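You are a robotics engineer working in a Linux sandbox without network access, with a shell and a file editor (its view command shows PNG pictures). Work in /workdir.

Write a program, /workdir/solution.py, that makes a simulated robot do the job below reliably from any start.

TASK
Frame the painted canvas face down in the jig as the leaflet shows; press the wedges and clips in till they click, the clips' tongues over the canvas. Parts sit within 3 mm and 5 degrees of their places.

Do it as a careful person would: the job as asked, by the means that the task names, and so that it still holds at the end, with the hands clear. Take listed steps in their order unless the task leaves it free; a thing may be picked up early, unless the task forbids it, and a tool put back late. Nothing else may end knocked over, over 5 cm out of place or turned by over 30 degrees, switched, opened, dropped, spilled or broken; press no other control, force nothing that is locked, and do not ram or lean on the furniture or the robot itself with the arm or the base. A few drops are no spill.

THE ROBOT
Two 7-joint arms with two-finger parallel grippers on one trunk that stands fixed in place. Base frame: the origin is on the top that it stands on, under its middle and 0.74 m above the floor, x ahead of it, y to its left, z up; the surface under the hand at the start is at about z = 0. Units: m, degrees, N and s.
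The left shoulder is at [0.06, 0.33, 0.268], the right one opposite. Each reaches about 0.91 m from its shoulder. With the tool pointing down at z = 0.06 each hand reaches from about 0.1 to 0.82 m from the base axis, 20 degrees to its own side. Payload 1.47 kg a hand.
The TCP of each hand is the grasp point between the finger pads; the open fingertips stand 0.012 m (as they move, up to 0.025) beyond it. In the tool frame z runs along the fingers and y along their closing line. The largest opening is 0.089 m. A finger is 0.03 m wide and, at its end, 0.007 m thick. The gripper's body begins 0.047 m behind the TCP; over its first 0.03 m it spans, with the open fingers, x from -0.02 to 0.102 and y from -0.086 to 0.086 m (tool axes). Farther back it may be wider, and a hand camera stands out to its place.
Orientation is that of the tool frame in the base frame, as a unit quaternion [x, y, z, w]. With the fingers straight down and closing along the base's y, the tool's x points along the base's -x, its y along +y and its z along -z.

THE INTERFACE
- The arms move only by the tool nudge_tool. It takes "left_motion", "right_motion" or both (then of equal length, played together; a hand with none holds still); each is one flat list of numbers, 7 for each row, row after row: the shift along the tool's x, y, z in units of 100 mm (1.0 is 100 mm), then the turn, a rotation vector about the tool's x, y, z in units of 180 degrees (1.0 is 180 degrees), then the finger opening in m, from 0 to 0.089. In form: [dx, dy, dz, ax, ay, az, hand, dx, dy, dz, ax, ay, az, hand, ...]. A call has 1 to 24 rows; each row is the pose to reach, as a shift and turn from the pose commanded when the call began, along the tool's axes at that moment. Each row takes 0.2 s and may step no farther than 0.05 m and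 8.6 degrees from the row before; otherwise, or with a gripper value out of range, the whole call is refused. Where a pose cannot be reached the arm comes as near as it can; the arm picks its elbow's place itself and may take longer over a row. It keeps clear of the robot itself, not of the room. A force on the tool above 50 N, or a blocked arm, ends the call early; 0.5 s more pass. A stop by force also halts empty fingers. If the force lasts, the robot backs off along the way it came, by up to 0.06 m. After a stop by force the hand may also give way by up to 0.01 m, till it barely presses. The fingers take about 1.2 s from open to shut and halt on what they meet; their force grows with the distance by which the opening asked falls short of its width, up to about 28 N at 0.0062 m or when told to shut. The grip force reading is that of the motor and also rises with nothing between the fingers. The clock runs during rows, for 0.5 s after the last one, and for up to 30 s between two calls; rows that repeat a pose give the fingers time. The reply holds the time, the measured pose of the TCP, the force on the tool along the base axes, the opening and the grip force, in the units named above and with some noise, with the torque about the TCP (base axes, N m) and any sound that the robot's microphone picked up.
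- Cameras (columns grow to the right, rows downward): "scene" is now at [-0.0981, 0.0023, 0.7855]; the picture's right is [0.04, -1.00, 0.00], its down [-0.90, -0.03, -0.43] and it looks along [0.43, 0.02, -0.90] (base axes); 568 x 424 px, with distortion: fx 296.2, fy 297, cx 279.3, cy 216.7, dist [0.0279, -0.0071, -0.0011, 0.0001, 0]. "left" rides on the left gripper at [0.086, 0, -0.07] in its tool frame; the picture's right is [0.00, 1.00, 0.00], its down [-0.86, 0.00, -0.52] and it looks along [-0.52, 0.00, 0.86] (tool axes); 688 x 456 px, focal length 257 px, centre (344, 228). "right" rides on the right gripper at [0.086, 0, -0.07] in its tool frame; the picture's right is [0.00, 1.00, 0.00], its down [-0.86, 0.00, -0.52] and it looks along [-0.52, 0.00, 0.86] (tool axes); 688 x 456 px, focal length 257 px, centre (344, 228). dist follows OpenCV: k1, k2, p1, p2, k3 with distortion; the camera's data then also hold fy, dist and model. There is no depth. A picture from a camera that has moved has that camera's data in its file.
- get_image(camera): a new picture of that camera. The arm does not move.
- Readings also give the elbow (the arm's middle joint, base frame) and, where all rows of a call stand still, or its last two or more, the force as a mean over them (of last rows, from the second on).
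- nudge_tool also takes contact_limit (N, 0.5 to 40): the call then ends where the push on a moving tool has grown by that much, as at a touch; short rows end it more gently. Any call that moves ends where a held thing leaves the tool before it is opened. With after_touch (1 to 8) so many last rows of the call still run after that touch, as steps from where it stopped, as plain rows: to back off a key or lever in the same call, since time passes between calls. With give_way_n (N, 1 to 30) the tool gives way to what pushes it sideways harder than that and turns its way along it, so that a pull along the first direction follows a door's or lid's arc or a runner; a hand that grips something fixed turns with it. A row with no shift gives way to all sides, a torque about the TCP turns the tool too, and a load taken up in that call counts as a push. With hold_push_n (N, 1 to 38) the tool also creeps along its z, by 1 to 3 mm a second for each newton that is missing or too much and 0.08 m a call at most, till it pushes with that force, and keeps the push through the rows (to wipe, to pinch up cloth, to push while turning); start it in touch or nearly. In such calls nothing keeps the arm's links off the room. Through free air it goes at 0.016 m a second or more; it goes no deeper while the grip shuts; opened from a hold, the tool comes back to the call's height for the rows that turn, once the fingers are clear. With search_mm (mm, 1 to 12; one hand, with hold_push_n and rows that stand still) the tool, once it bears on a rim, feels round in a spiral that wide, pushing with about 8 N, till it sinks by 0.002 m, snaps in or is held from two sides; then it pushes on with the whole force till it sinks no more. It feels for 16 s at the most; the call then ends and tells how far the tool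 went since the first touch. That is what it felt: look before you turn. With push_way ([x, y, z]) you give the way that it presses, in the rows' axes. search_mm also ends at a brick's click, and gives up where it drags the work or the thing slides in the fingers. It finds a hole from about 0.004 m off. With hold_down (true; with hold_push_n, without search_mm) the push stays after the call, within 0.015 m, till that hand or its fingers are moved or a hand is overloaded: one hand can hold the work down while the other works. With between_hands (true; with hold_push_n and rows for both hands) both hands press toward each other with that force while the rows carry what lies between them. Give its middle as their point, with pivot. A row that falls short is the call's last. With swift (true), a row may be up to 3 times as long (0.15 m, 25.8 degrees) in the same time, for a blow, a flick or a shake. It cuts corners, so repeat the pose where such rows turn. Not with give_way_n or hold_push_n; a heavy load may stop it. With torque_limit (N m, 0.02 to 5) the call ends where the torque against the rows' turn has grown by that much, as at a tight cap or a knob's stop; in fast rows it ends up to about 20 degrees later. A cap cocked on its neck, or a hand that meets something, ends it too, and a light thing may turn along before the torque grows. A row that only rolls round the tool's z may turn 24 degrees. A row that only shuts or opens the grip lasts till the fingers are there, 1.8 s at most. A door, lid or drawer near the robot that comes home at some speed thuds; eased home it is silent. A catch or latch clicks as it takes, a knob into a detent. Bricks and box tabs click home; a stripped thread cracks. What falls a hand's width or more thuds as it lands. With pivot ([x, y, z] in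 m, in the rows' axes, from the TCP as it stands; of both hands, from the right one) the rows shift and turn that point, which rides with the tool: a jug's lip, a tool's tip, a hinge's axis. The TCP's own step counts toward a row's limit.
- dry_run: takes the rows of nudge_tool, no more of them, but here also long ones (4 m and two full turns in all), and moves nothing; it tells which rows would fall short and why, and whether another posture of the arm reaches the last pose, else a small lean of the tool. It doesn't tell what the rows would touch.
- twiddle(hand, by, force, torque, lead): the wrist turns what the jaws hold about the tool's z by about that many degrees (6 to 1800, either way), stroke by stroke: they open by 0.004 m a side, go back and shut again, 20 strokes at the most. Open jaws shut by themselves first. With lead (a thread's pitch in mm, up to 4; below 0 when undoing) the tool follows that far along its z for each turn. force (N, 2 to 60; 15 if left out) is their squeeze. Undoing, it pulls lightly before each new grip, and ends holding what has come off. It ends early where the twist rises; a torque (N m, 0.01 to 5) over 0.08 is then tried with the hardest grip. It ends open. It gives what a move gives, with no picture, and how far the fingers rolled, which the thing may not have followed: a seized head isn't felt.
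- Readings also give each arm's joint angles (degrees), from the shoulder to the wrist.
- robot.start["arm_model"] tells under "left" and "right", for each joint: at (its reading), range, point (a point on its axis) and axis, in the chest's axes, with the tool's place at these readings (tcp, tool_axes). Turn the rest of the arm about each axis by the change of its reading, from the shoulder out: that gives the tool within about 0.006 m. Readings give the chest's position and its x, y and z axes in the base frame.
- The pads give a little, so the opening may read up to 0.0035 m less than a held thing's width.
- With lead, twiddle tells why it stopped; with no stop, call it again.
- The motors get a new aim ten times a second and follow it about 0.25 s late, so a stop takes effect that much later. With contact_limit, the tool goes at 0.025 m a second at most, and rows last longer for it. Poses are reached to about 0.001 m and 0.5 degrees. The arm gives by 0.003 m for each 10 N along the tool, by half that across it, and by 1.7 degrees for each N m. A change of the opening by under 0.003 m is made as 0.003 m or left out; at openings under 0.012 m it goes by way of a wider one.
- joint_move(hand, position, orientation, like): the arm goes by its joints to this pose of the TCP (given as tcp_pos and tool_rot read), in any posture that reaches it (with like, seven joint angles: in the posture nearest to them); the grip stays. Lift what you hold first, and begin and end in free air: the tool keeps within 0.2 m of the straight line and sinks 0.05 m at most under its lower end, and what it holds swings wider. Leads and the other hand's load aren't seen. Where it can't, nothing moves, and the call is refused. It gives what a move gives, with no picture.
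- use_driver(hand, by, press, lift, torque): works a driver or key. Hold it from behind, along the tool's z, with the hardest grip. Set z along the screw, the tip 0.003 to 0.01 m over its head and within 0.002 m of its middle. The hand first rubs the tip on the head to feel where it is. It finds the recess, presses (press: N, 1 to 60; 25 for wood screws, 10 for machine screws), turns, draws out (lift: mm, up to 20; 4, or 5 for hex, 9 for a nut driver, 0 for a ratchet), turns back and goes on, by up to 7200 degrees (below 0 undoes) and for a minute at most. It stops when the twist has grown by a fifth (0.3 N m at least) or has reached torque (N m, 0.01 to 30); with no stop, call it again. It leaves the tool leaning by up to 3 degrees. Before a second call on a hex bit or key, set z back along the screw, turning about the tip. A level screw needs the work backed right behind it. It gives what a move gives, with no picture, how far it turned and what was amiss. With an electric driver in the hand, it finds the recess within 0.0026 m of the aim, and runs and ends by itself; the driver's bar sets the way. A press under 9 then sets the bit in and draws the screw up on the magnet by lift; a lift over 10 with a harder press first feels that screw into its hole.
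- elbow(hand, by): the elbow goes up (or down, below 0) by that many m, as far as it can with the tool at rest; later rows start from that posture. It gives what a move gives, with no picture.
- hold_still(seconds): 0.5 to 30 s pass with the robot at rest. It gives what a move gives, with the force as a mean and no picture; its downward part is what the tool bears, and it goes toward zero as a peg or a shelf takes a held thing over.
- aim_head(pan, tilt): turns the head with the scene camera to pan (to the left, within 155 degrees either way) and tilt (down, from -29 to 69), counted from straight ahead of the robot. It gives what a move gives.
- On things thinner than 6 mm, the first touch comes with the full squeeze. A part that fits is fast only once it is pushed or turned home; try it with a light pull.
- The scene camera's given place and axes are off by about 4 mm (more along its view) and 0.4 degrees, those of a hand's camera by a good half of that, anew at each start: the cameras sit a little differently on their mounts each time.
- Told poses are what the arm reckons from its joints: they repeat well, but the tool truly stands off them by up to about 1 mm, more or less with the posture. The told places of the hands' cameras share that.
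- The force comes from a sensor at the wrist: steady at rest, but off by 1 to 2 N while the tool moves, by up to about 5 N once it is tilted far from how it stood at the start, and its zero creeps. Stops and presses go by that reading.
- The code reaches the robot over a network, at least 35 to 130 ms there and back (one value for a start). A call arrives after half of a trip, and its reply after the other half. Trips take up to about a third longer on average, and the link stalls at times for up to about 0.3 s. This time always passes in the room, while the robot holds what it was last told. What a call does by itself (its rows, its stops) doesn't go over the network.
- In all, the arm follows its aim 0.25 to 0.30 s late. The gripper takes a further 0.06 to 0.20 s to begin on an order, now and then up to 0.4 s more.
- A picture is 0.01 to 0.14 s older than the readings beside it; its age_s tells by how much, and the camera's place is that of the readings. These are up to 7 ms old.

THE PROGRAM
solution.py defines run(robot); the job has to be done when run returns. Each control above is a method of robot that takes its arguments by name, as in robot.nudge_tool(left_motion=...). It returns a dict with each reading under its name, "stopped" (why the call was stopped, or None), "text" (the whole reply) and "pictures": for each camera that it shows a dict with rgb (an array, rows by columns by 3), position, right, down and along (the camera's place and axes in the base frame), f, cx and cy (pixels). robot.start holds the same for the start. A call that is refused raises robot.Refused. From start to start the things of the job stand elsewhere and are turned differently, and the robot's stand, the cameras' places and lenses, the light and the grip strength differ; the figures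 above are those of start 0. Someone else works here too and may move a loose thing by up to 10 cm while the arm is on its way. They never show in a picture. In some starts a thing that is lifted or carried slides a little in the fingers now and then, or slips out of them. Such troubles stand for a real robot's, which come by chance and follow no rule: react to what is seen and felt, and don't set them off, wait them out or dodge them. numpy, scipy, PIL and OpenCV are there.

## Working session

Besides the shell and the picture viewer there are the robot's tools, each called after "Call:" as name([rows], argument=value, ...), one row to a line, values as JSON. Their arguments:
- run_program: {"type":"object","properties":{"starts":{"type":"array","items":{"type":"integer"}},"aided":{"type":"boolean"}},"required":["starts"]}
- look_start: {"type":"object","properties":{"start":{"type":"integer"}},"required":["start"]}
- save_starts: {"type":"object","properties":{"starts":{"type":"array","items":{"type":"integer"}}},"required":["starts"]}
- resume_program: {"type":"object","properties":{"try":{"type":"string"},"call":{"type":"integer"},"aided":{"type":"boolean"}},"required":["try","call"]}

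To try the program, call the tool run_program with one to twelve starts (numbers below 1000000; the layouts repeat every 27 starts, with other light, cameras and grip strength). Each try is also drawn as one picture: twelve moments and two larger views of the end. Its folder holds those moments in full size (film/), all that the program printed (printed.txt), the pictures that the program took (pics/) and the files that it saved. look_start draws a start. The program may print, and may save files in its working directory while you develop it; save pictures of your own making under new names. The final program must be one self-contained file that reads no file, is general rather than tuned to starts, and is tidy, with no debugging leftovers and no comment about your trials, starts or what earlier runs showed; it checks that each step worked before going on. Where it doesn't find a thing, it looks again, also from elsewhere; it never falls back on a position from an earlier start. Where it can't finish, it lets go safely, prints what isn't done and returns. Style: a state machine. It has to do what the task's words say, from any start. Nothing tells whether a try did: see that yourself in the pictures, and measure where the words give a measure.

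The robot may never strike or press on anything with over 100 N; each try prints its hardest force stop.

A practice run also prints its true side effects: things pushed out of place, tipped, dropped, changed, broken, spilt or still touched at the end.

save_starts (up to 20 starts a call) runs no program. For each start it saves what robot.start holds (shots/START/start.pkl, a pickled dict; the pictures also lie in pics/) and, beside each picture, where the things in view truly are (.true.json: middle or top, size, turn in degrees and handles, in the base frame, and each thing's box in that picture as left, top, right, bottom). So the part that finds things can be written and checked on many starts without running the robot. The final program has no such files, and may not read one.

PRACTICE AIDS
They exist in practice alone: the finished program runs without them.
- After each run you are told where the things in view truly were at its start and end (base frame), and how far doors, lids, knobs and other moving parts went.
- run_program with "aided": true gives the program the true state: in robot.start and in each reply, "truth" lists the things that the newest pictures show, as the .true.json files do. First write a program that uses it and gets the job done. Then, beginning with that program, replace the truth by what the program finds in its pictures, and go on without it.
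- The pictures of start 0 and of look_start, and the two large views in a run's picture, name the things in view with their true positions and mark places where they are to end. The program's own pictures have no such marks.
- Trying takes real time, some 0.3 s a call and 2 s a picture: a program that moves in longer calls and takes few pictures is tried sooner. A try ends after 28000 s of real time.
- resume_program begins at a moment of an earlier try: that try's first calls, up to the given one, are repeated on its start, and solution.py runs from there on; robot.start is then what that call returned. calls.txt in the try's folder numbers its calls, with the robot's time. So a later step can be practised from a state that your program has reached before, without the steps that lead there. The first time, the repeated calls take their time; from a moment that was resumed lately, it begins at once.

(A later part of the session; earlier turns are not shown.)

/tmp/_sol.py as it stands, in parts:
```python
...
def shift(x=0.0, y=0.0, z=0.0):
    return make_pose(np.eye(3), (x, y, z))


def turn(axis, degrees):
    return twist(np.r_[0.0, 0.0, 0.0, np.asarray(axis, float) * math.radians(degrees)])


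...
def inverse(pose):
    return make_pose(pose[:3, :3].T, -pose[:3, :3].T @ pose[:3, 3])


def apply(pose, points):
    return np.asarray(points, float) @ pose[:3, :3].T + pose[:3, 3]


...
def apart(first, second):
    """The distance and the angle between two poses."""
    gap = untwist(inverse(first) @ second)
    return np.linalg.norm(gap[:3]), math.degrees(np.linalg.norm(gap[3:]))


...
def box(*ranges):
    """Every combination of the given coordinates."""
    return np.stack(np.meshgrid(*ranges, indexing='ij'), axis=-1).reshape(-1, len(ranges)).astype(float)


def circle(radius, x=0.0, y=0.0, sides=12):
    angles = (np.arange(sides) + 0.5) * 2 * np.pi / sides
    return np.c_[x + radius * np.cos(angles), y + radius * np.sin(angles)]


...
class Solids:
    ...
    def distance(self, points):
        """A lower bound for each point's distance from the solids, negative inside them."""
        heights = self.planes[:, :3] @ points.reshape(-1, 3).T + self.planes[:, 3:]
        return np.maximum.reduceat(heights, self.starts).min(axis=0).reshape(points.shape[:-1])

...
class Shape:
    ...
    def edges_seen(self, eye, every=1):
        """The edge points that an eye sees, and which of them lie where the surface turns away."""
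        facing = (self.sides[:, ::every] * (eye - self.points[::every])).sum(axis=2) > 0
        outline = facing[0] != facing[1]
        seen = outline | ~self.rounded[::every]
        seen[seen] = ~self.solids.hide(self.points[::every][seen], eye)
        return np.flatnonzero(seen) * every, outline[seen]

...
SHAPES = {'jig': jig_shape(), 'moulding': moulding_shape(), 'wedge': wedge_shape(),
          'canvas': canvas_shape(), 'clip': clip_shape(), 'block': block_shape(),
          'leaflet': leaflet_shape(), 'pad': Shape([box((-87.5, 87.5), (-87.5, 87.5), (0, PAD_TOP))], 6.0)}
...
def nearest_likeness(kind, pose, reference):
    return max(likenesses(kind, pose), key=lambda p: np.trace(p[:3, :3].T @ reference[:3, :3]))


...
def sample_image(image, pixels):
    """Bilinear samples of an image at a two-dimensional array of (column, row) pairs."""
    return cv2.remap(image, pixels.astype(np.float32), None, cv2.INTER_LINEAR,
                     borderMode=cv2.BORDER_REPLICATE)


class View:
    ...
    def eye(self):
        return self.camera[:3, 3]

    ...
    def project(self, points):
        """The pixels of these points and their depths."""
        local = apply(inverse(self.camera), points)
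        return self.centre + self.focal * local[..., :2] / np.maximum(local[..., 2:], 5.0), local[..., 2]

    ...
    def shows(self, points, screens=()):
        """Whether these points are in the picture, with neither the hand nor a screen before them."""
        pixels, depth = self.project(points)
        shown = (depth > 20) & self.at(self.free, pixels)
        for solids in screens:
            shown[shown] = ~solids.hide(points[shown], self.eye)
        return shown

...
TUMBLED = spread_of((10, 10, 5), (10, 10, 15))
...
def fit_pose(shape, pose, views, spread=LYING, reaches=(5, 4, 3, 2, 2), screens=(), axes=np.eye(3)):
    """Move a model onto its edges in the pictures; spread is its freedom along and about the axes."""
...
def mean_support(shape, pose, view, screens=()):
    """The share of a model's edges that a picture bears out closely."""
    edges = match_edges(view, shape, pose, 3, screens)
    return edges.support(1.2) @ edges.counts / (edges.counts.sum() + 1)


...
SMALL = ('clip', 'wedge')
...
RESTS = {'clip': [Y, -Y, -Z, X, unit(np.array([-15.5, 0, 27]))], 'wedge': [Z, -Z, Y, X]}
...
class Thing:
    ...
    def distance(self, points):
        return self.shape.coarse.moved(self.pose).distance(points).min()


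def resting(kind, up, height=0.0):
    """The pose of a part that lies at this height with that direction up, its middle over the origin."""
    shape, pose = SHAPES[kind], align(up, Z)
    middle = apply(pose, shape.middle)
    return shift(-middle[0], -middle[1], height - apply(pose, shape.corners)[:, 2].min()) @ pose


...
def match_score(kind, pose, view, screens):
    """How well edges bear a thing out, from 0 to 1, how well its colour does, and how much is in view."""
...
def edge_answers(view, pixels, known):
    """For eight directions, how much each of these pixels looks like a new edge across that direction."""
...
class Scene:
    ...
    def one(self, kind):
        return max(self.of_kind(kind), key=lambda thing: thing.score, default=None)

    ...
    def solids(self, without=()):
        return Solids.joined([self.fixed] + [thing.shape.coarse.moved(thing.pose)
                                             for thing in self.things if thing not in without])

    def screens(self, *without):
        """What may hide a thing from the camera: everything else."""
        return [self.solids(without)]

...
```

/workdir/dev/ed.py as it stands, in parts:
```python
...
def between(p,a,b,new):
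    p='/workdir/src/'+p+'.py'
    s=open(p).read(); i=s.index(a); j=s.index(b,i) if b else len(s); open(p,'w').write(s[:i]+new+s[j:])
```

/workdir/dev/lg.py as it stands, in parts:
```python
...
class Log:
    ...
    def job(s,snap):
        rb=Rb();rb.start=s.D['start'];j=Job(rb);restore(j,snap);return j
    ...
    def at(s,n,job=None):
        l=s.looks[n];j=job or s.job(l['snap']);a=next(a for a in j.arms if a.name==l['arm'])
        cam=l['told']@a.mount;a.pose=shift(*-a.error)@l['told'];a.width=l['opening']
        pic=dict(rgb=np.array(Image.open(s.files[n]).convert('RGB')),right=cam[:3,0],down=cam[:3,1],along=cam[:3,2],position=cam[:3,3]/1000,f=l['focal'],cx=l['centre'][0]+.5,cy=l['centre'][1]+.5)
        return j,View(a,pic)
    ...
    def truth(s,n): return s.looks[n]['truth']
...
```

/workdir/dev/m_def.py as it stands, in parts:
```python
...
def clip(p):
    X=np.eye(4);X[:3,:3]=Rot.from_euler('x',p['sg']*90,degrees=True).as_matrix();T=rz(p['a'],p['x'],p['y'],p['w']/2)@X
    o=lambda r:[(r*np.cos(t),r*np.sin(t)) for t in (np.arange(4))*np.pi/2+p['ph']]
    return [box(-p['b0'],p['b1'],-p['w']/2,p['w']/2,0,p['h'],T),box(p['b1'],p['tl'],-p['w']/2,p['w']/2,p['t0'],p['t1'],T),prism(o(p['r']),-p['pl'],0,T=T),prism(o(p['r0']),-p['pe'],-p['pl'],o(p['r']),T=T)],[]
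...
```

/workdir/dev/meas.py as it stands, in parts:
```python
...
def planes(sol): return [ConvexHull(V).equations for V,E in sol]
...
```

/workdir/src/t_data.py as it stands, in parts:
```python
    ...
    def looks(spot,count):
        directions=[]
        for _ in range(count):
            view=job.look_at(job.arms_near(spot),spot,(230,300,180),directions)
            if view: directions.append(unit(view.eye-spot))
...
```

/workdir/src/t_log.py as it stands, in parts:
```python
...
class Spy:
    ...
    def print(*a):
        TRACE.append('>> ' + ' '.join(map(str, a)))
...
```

```bash
cd /workdir; cp -r src src_v5; cd dev; cat ed.py; python3 - <<'P'
from ed import *
between('a_geom','    def hide(self, points, eye','\n\nclass Shape', '''    def _spans(self, points, ends, skin):
        """At which shares of the way from each point to its end each solid, shrunk by skin, begins and ends."""
        depth = -(self.planes[:, :3] @ points.T + self.planes[:, 3:] + skin)
        slope = self.planes[:, :3] @ (ends - points).T
        share = depth / np.where(np.abs(slope) < 1e-9, 1e-9, slope)
        enter = np.maximum.reduceat(np.where(slope <= -1e-9, share, 0.0), self.starts)
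        leave = np.minimum.reduceat(np.where(slope > -1e-9, share, 1.0), self.starts)
        return np.maximum(enter, 0.0), np.minimum(leave, 1.0)

    def hide(self, points, eye):
        """Whether a solid lies between each point and the eye."""
        enter, leave = self._spans(points, eye, 0.03)
        return (leave > enter).any(axis=0)

    def top(self, points):
        """The height of the solids at each point's place on the bench, up to 100."""
        feet = points * (1, 1, 0)
        enter, leave = self._spans(feet, feet + 100 * Z, -0.03)
        return 100 * np.where(leave > enter, leave, 0.0).max(axis=0)
''')
P
cat > t51.py <<'P'
from lg import *
RELIEF_STEP=1.5
def relief(scene,spot,half=150):
    cells=np.arange(-half,half,RELIEF_STEP);solids=scene.solids()
    points=spot*(1,1,0)+np.stack([*np.meshgrid(cells,cells),np.zeros((len(cells),)*2)],axis=-1)
    points[...,2]=[solids.top(row) for row in points]
    return points
def strangeness(views,surface,screens,cap=0.06):
    def blur(image,mm): return cv2.GaussianBlur(image,(0,0),mm/RELIEF_STEP)
    block=np.ones((3,3),np.uint8)
    level=cv2.morphologyEx(surface[...,2],cv2.MORPH_GRADIENT,block)<2
    charts=[]
    for view in views:
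        shown=cv2.erode((np.array([view.shows(row+0.5*Z,screens) for row in surface])&level).astype(np.float32),block)
        light=np.log(sample_image(view.soft.mean(axis=2),view.project(surface)[0]))
        charts.append((shown,light-blur(light*shown,6)/(blur(shown,6)+1e-6)))
    total,count=0,0
    for (sa,a),(sb,b) in itertools.permutations(charts,2):
        total=total+sa*sb*(np.maximum(a-cv2.dilate(b,block),cv2.erode(b,block)-a)-0.005).clip(0,cap);count=count+sa*sb
    return blur(total,6)/(blur(count,6)+1.5),charts
def dropped(L,j,ns):
    T={};c=j.scene.one('jig').middle
    for m in ns:
        for t in L.truth(m) or []:
            if t['name'] in('canvas clip','corner wedge'):
                p=np.array(t['centre'])*1000
                if np.abs(p-c)[:2].max()<150 and not any(x.kind in SMALL and np.linalg.norm(x.middle-p)<8 for x in j.scene.things): T[tuple(np.round(p/3))]=(t['name'].split()[1],p,t['tilt'])
    return list(T.values())
def cases(runs=('032','034','035','036','037','038')):
    for r in runs:
        L=Log(r);ns=[n for n in L.looks if L.looks[n]['state']=='choose'][-4:]
        if len(ns)<3: ns=list(L.looks)[-4:]
        j=L.job(L.looks[ns[-1]]['snap']);yield r,L,j,ns,[L.at(n,j)[1] for n in ns]
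if __name__=='__main__':
    ims=[]
    for r,L,j,ns,views in cases():
        t=time.time();c=j.scene.one('jig').middle;S=relief(j.scene,c);m,ch=strangeness(views[:3],S,j.scene.screens());print(r,ns,time.time()-t,m.max())
        im=cv2.applyColorMap((m/0.02*255).clip(0,255).astype(np.uint8),cv2.COLORMAP_JET);im=cv2.resize(im,None,fx=2.5,fy=2.5)
        for k,p,tilt in dropped(L,j,ns): cv2.circle(im,tuple(((p-S[0,0])[:2]/1.5*2.5).astype(int)),4,(255,255,255),-1)
        ims.append(im)
    cv2.imwrite('../pics/a.png',np.vstack([np.hstack(ims[:3]),np.hstack(ims[3:])]))
P
python3 t51.py
```

```text
def sub(p,a,b,n=1):
    p='/workdir/src/'+p+'.py' if '/' not in p else p
    s=open(p).read(); assert a in s,(p,a); open(p,'w').write(s.replace(a,b) if n==0 else s.replace(a,b,n))
def between(p,a,b,new):
    p='/workdir/src/'+p+'.py'
    s=open(p).read(); i=s.index(a); j=s.index(b,i) if b else len(s); open(p,'w').write(s[:i]+new+s[j:])
032 [219, 221, 223, 225] 0.5014474391937256 0.030254684
034 [271, 273, 275, 277] 0.4952540397644043 0.02629991
035 [329, 331, 333, 335] 0.513383150100708 0.031986803
036 [324, 326, 328, 330] 0.5309445858001709 0.023375083
037 [331, 338, 346, 348] 0.4815068244934082 0.025446782
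038 [463, 465, 467, 469] 0.48957276344299316 0.02754079
```

View /workdir/pics/a.png

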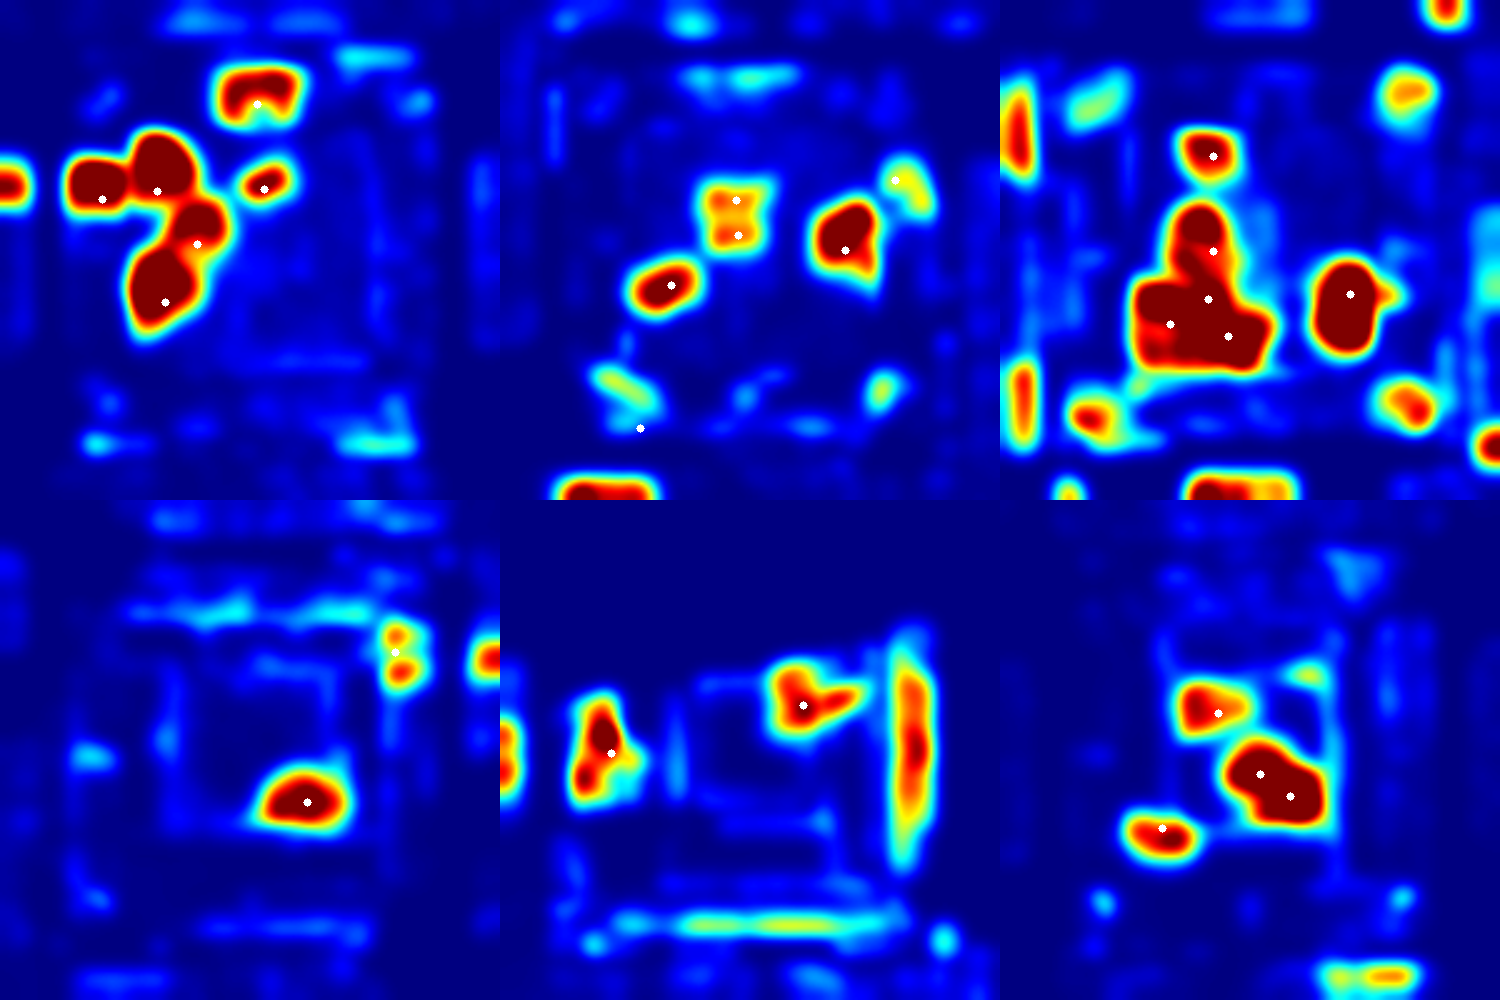

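```bash
cd /workdir/dev; cat > t52.py <<'P'
from t51 import *
def peaks(m,S,count=8):
    m=m.copy();out=[]
    while len(out)<count and m.max()>0.006:
        p=S.reshape(-1,3)[m.argmax()];out.append(p);m[np.linalg.norm((S-p)[...,:2],axis=2)<22]=0
    return out
def sphere(count):
    z=np.linspace(-1,1,2*count+1)[1::2];a=np.arange(count)*2.39996
    return np.c_[np.sqrt(1-z*z)*np.cos(a),np.sqrt(1-z*z)*np.sin(a),z]
def answers_of(scene,view):
    known=np.zeros(view.size,np.uint8)
    for thing in scene.things:
        points = apply(thing.pose, thing.shape.points[thing.shape.edges_seen(apply(inverse(thing.pose), view.eye))[0]])
        for pixel in view.project(points[view.shows(points, scene.screens(thing))])[0]:
            cv2.circle(known, np.rint(pixel).astype(int), 2, 1, -1)
    pixels=np.stack(np.indices(view.size)[::-1],axis=-1)
    a=edge_answers(view,pixels,(known>0)|~view.free)
    return np.array([cv2.GaussianBlur(cv2.dilate(x,np.ones((3,3),np.uint8)),(0,0),1.0) for x in a])
def aslant_poses(kind,views,answers,S,spot,count=10):
    shape=SHAPES[kind];trials=[]
    places=spot*(1,1,0)+box(np.arange(-18,19,2.5),np.arange(-18,19,2.5),(0,))
    ups=[u for u in list(sphere(90))+RESTS[kind] if kind=='clip' or u[1]>=0]
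    for up,heading in itertools.product(ups,range(0,360,18)):
        pose=turn(Z,heading)@resting(kind,up)
        under=apply(pose,shape.points[::len(shape.points)//60]);under=under[under[:,2]<14]
        cells=np.rint((places[:,None,:2]+under[:,:2]-S[0,0,:2])/RELIEF_STEP).astype(int).clip(0,len(S)-1)
        lifted=places+(S[cells[...,1],cells[...,0],2]-under[:,2]).max(axis=1)[:,None]*Z
        mid=lifted.mean(axis=0);at=shift(*mid)@pose;value=0
        for view,answer in zip(views,answers):
            chosen,outline=shape.edges_seen(apply(inverse(at),view.eye),4)
            ends=[view.project(apply(at,shape.points[chosen]+k*shape.tangents[chosen]))[0] for k in (0,1)]
            along=ends[1]-ends[0]
            directions=(np.arctan2(along[:,0],-along[:,1])%np.pi*8/np.pi).astype(int)%8
            weights=np.linalg.norm(along,axis=1)*np.where(outline,1.0,0.3)
            px=np.rint(ends[0]+(view.project(lifted+8*Z)[0]-view.project(mid+8*Z)[0])[:,None]).astype(int)
            value=value+answer[directions,px[...,1].clip(0,view.size[0]-1),px[...,0].clip(0,view.size[1]-1)]@weights/weights.sum()
        trials.append((value.max()/len(views),shift(*lifted[value.argmax()])@pose))
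    poses=[]
    for value,pose in sorted(trials,key=lambda t:-t[0])[:200]:
        if len(poses)<count and all(max(apart(nearest_likeness(kind,pose,o),o)/np.array([8,25]))>1 for _,o in poses): poses.append((value,pose))
    return poses
def judge(kind,pose,views,screens):
    shape=SHAPES[kind]
    for _ in range(1): pose=fit_pose(shape,pose,views,TUMBLED,(5,4,3,3,2,2),screens)
    sc=np.array([match_score(kind,pose,v,screens) for v in views]);ms=[mean_support(shape,pose,v,screens) for v in views]
    return pose,sc,np.array(ms),screens[0].distance(apply(pose,shape.points[::3])).min()
if __name__=='__main__':
    res=[]
    for r,L,j,ns,views in cases(sys.argv[1:]):
        views=views[:3];sc=j.scene;c=sc.one('jig').middle;S=relief(sc,c);m,_=strangeness(views,S,sc.screens());A=[answers_of(sc,v) for v in views];T=dropped(L,j,ns)
        print(r,[(k,p.round().tolist(),t) for k,p,t in T])
        for spot in peaks(m,S,9):
            near=min(T,key=lambda t:np.linalg.norm((t[1]-spot)[:2]));d=np.linalg.norm((near[1]-spot)[:2])
            for kind in ([near[0]] if d<22 else SMALL):
                t=time.time();P=aslant_poses(kind,views,A,S,spot);t1=time.time()-t
                J=[judge(kind,p,views,sc.screens())+(k,v) for k,(v,p) in enumerate(P)];J.sort(key=lambda x:-x[2].mean());b=J[0]
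                mid=apply(b[0],SHAPES[kind].middle);off=np.linalg.norm(mid-near[1])
                print('  ',kind,spot.round(),'d%.0f'%d,'off%.1f'%off,'tilt%.0f/%d'%(np.degrees(np.arccos(b[0][2,2].clip(-1,1))),near[2]),'rank',b[4],'v%.2f'%b[5],'ms',b[2],'es',b[1][:,0],'col',b[1][:,1].mean().round(1),'pen%.1f'%b[3],'next%.2f'%J[1][2].mean(),'t%.0f'%t1)
P
(python3 t52.py 032 034 035 > /tmp/a.txt &  python3 t52.py 036 037 038 > /tmp/b.txt; wait); cat /tmp/a.txt /tmp/b.txt
```

```text
032 [('clip', [273.0, -104.0, 22.0], 180), ('wedge', [216.0, -131.0, 37.0], 0), ('clip', [254.0, -69.0, 20.0], 90), ('wedge', [313.0, -137.0, 18.0], 90), ('wedge', [309.0, -188.0, 37.0], 0), ('clip', [249.0, -136.0, 30.0], 90)]
   clip [ 255. -152.   12.] d17 off1.4 tilt90/90 rank 0 v0.80 ms [0.68 0.83 0.9 ] es [0.71 0.87 0.92] col 1.0 pen0.3 next0.77 t4
   clip [243. -77.  12.] d13 off1.8 tilt88/90 rank 0 v0.80 ms [0.77 0.8  0.65] es [0.83 0.83 0.63] col 1.0 pen-0.3 next0.71 t4
   wedge [ 213. -146.   29.] d15 off2.3 tilt1/0 rank 0 v0.85 ms [0.81 0.82 0.89] es [0.79 0.84 0.87] col 1.0 pen-1.4 next0.84 t2
   clip [ 272. -120.   12.] d16 off1.5 tilt178/180 rank 5 v0.77 ms [0.74 0.85 0.76] es [0.64 0.86 0.81] col 1.0 pen0.3 next0.78 t4
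   clip [254. -96.  12.] d21 off1.5 tilt178/180 rank 4 v0.72 ms [0.74 0.85 0.76] es [0.64 0.86 0.81] col 1.0 pen0.3 next0.78 t4
   wedge [ 312. -141.   12.] d4 off10.9 tilt89/90 rank 6 v0.76 ms [0.61 0.6  0.6 ] es [0.66 0.68 0.65] col 1.0 pen-3.5 next0.56 t2
   wedge [ 320. -201.   29.] d17 off2.3 tilt3/0 rank 9 v0.76 ms [0.84 0.74 0.83] es [0.88 0.74 0.84] col 1.0 pen-1.8 next0.80 t2
   clip [266. -77.  12.] d14 off1.8 tilt88/90 rank 0 v0.83 ms [0.77 0.8  0.65] es [0.83 0.83 0.63] col 1.0 pen-0.3 next0.63 t4
   wedge [ 296. -195.   29.] d15 off2.4 tilt4/0 rank 7 v0.76 ms [0.84 0.73 0.83] es [0.87 0.73 0.84] col 1.0 pen-1.9 next0.80 t2
034 [('wedge', [208.0, -28.0, 20.0], 180), ('wedge', [247.0, -79.0, 20.0], 0), ('wedge', [248.0, -58.0, 20.0], 0), ('clip', [312.0, -49.0, 17.0], 30), ('wedge', [342.0, -91.0, 37.0], 0), ('clip', [189.0, 58.0, 29.0], 49)]
   clip [316. -66.  12.] d17 off1.0 tilt30/30 rank 3 v0.64 ms [0.74 0.78 0.86] es [0.71 0.78 0.86] col 1.0 pen0.2 next0.79 t4
   clip [153.  99.   0.] d55 off51.8 tilt64/49 rank 3 v0.44 ms [0.49 0.29 0.  ] es [0.26 0.   0.  ] col 0.5 pen2.3 next0.25 t4
   wedge [153.  99.   0.] d55 off46.1 tilt59/49 rank 8 v0.44 ms [0.88 0.07 0.  ] es [0.89 0.   0.  ] col 0.3 pen2.8 next0.32 t2
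   wedge [201. -25.  12.] d8 off1.9 tilt179/180 rank 1 v0.79 ms [0.72 0.64 0.79] es [0.74 0.68 0.82] col 1.0 pen-1.5 next0.71 t2
   clip [301. -49.  12.] d11 off1.0 tilt30/30 rank 7 v0.66 ms [0.74 0.78 0.86] es [0.71 0.78 0.86] col 1.0 pen0.2 next0.79 t4
   clip [183.  99.   0.] d42 off51.5 tilt43/49 rank 8 v0.44 ms [0.76 0.1  0.  ] es [0.63 0.   0.  ] col 0.5 pen6.2 next0.25 t4
   wedge [183.  99.   0.] d42 off43.3 tilt39/49 rank 2 v0.46 ms [0.65 0.3  0.  ] es [0.65 0.02 0.  ] col 0.5 pen2.8 next0.30 t2
   clip [324. -45.  12.] d13 off1.0 tilt30/30 rank 1 v0.70 ms [0.74 0.78 0.86] es [0.72 0.79 0.86] col 1.0 pen0.1 next0.79 t4
   wedge [238. -58.  12.] d10 off1.2 tilt1/0 rank 0 v0.83 ms [0.75 0.79 0.78] es [0.8  0.82 0.83] col 1.0 pen-0.9 next0.77 t2
   wedge [235. -81.  12.] d12 off1.3 tilt2/0 rank 0 v0.86 ms [0.77 0.8  0.83] es [0.76 0.8  0.84] col 1.0 pen-0.8 next0.72 t2
   wedge [220. -36.  12.] d15 off0.6 tilt176/180 rank 8 v0.62 ms [0.65 0.72 0.82] es [0.71 0.77 0.83] col 1.0 pen-0.4 next0.72 t2
035 [('clip', [365.0, -73.0, 24.0], 40), ('clip', [292.0, -48.0, 20.0], 62), ('wedge', [280.0, -70.0, 20.0], 0), ('clip', [283.0, -99.0, 22.0], 180), ('wedge', [283.0, -156.0, 20.0], 0), ('clip', [257.0, -55.0, 22.0], 180)]
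   clip [363. -56.  12.] d17 off2.2 tilt38/40 rank 0 v0.77 ms [0.75 0.61 0.81] es [0.73 0.66 0.83] col 1.0 pen1.4 next0.72 t4
   clip [366. -79.  12.] d6 off2.2 tilt38/40 rank 3 v0.71 ms [0.74 0.63 0.8 ] es [0.73 0.66 0.84] col 1.0 pen1.5 next0.72 t4
   wedge [281. -61.  12.] d9 off1.3 tilt1/0 rank 2 v0.76 ms [0.75 0.8  0.83] es [0.7  0.82 0.79] col 1.0 pen1.6 next0.79 t2
   clip [251. -70.  12.] d16 off3.3 tilt177/180 rank 0 v0.75 ms [0.61 0.83 0.83] es [0.57 0.8  0.85] col 1.0 pen2.6 next0.75 t4
   clip [294. -43.  12.] d6 off2.3 tilt63/62 rank 3 v0.73 ms [0.81 0.72 0.87] es [0.8  0.73 0.88] col 1.0 pen1.9 next0.80 t4
   clip [ 276. -116.   12.] d19 off3.3 tilt178/180 rank 1 v0.79 ms [0.71 0.77 0.83] es [0.69 0.67 0.87] col 1.0 pen2.4 next0.77 t4
   clip [278.  49.   0.] d98 off77.1 tilt128/62 rank 8 v0.40 ms [0.43 0.36 0.14] es [0.15 0.06 0.08] col 0.4 pen-1.1 next0.30 t4
   wedge [278.  49.   0.] d98 off76.1 tilt83/62 rank 9 v0.39 ms [0.61 0.24 0.27] es [0.   0.13 0.02] col 0.7 pen-4.0 next0.28 t2
   clip [453.  17.   0.] d126 off105.0 tilt52/40 rank 0 v0.39 ms [0.15 0.61 0.55] es [0.02 0.21 0.29] col 0.5 pen-6.0 next0.39 t4
   wedge [453.  17.   0.] d126 off97.6 tilt140/40 rank 7 v0.33 ms [0.11 0.8  0.32] es [0.01 0.44 0.14] col 0.7 pen-5.9 next0.33 t2
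   wedge [ 276. -163.   12.] d10 off1.9 tilt1/0 rank 3 v0.68 ms [0.84 0.74 0.76] es [0.83 0.68 0.81] col 1.0 pen1.4 next0.78 t2
036 [('clip', [392.0, -159.0, 41.0], 89), ('clip', [339.0, -69.0, 36.0], 39)]
   clip [341. -71.  24.] d2 off1.1 tilt39/39 rank 4 v0.69 ms [0.77 0.73 0.76] es [0.67 0.74 0.77] col 1.0 pen0.1 next0.76 t4
   clip [318. -66.  24.] d21 off1.1 tilt39/39 rank 7 v0.66 ms [0.77 0.74 0.76] es [0.67 0.74 0.77] col 1.0 pen0.1 next0.66 t4
   clip [ 453. -156.    0.] d61 off55.2 tilt131/89 rank 5 v0.33 ms [0.02 0.7  0.07] es [0. 0. 0.] col 0.2 pen-1.9 next0.26 t4
   wedge [ 453. -156.    0.] d61 off58.7 tilt105/89 rank 2 v0.33 ms [0.37 0.05 0.29] es [0.1 0.  0. ] col 1.0 pen1.4 next0.24 t2
   clip [ 395. -149.   29.] d11 off1.8 tilt91/89 rank 0 v0.66 ms [0.77 0.   0.76] es [0.82 0.   0.65] col 0.7 pen0.4 next0.51 t4
   clip [ 392. -171.   29.] d12 off1.8 tilt91/89 rank 1 v0.60 ms [0.77 0.   0.76] es [0.83 0.   0.65] col 0.7 pen0.4 next0.51 t4
   clip [326. -87.  24.] d23 off1.1 tilt39/39 rank 8 v0.63 ms [0.77 0.74 0.76] es [0.67 0.74 0.77] col 1.0 pen0.1 next0.76 t4
   wedge [326. -87.  24.] d23 off13.6 tilt109/39 rank 0 v0.65 ms [0.61 0.47 0.42] es [0.59 0.46 0.39] col 0.4 pen1.7 next0.48 t2
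   clip [363. -69.  36.] d24 off13.7 tilt164/39 rank 6 v0.56 ms [0.47 0.42 0.36] es [0.44 0.46 0.38] col 0.7 pen-4.5 next0.41 t4
   wedge [363. -69.  36.] d24 off11.3 tilt100/39 rank 1 v0.62 ms [0.34 0.42 0.49] es [0.2  0.41 0.47] col 0.7 pen-4.4 next0.39 t2
   clip [ 366. -183.   29.] d35 off21.7 tilt123/89 rank 0 v0.53 ms [0.44 0.54 0.49] es [0.41 0.51 0.42] col 0.8 pen-1.7 next0.48 t4
   wedge [ 366. -183.   29.] d35 off17.8 tilt80/89 rank 5 v0.51 ms [0.46 0.73 0.33] es [0.42 0.87 0.28] col 1.0 pen1.1 next0.47 t2
   clip [351. -90.  36.] d24 off1.1 tilt39/39 rank 1 v0.62 ms [0.77 0.74 0.76] es [0.67 0.74 0.77] col 1.0 pen0.1 next0.75 t4
   wedge [351. -90.  36.] d24 off12.4 tilt59/39 rank 6 v0.61 ms [0.49 0.46 0.46] es [0.46 0.45 0.51] col 1.0 pen-0.9 next0.46 t2
037 [('clip', [287.0, -76.0, 39.0], 90), ('clip', [172.0, -47.0, 43.0], 166)]
   clip [168. -58.  29.] d12 off13.5 tilt168/166 rank 1 v0.65 ms [0.52 0.8  0.65] es [0.54 0.   0.68] col 0.6 pen-2.3 next0.62 t4
   clip [286. -75.  24.] d1 off1.0 tilt91/90 rank 0 v0.69 ms [0.59 0.78 0.75] es [0.45 0.75 0.77] col 1.0 pen-0.2 next0.50 t4
   clip [154. -33.  29.] d23 off1.1 tilt168/166 rank 0 v0.71 ms [0.78 0.47 0.6 ] es [0.78 0.52 0.63] col 1.0 pen0.2 next0.54 t4
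   wedge [154. -33.  29.] d23 off9.2 tilt103/166 rank 0 v0.70 ms [0.43 0.84 0.6 ] es [0.3  0.82 0.63] col 0.2 pen3.0 next0.56 t2
   clip [354. -49.  29.] d72 off57.2 tilt78/90 rank 1 v0.50 ms [0.39 0.75 0.7 ] es [0.35 0.   0.59] col 0.4 pen0.6 next0.56 t4
   wedge [354. -49.  29.] d72 off89.0 tilt93/90 rank 3 v0.47 ms [0.5  0.   0.71] es [0.09 0.   0.48] col 0.3 pen0.5 next0.36 t2
   clip [309. -81.  36.] d22 off2.2 tilt95/90 rank 0 v0.64 ms [0.48 0.59 0.6 ] es [0.24 0.48 0.51] col 1.0 pen-0.6 next0.46 t4
   wedge [309. -81.  36.] d22 off12.0 tilt64/90 rank 9 v0.61 ms [0.59 0.44 0.47] es [0.63 0.   0.42] col 0.5 pen-0.0 next0.50 t2
   clip [105. -37.   0.] d68 off61.8 tilt70/166 rank 5 v0.50 ms [0.48 0.22 0.42] es [0.25 0.01 0.02] col 0.4 pen-3.0 next0.36 t4
   wedge [105. -37.   0.] d68 off59.1 tilt56/166 rank 9 v0.49 ms [0.68 0.37 0.21] es [0.53 0.11 0.03] col 0.7 pen-3.4 next0.39 t2
   clip [105. -60.   0.] d68 off62.3 tilt68/166 rank 0 v0.54 ms [0.45 0.38 0.44] es [0.21 0.09 0.05] col 0.3 pen-3.4 next0.36 t4
   wedge [105. -60.   0.] d68 off59.1 tilt56/166 rank 6 v0.50 ms [0.68 0.37 0.21] es [0.53 0.11 0.03] col 0.7 pen-3.4 next0.40 t2
   clip [352. -84.  29.] d66 off60.1 tilt157/90 rank 4 v0.51 ms [0.3  0.89 0.64] es [0.07 0.   0.  ] col 0.0 pen0.4 next0.37 t4
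   wedge [352. -84.  29.] d66 off86.7 tilt82/90 rank 3 v0.50 ms [0.64 0.   0.57] es [0.61 0.   0.  ] col 0.0 pen0.2 next0.40 t2
   clip [349. -27.  29.] d79 off79.8 tilt91/90 rank 7 v0.47 ms [0.41 0.   0.85] es [0.12 0.   0.  ] col 0.3 pen4.1 next0.36 t4
   wedge [349. -27.  29.] d79 off97.9 tilt82/90 rank 6 v0.44 ms [0.39 0.   0.81] es [0.33 0.   0.81] col 0.4 pen1.2 next0.38 t2
038 [('clip', [329.0, -72.0, 29.0], 41), ('clip', [252.0, -53.0, 44.0], 90), ('clip', [286.0, -122.0, 33.0], 180), ('clip', [311.0, -85.0, 31.0], 90)]
   clip [336. -68.  24.] d8 off2.0 tilt41/41 rank 0 v0.77 ms [0.71 0.64 0.72] es [0.76 0.7  0.74] col 1.0 pen-0.8 next0.57 t4
   clip [309. -86.  24.] d2 off2.7 tilt89/90 rank 2 v0.74 ms [0.78 0.86 0.67] es [0.81 0.83 0.72] col 1.0 pen-0.3 next0.76 t4
   clip [258. -47.  36.] d8 off1.8 tilt89/90 rank 0 v0.72 ms [0.66 0.69 0.75] es [0.7  0.73 0.74] col 1.0 pen0.4 next0.48 t4
   clip [314. -64.  24.] d17 off22.4 tilt89/41 rank 2 v0.73 ms [0.78 0.86 0.66] es [0.81 0.83 0.7 ] col 1.0 pen-0.3 next0.70 t4
   clip [ 272. -127.   24.] d15 off2.0 tilt180/180 rank 0 v0.82 ms [0.75 0.78 0.83] es [0.78 0.77 0.81] col 1.0 pen0.0 next0.79 t4
   clip [332. -91.  24.] d19 off2.0 tilt41/41 rank 2 v0.68 ms [0.71 0.64 0.72] es [0.76 0.7  0.73] col 1.0 pen-0.8 next0.58 t4
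   clip [236. -52.  36.] d16 off1.8 tilt89/90 rank 0 v0.68 ms [0.66 0.69 0.75] es [0.69 0.73 0.74] col 1.0 pen0.4 next0.53 t4
   clip [ 294. -125.   24.] d9 off2.0 tilt180/180 rank 0 v0.83 ms [0.75 0.78 0.83] es [0.79 0.78 0.81] col 1.0 pen0.0 next0.78 t4
   clip [390.  35.   0.] d123 off115.9 tilt58/41 rank 2 v0.44 ms [0.51 0.54 0.23] es [0.43 0.37 0.14] col 0.3 pen-1.1 next0.33 t4
   wedge [390.  35.   0.] d123 off97.1 tilt108/41 rank 7 v0.37 ms [0.38 0.61 0.24] es [0.08 0.   0.04] col 0.7 pen1.6 next0.30 t2
```

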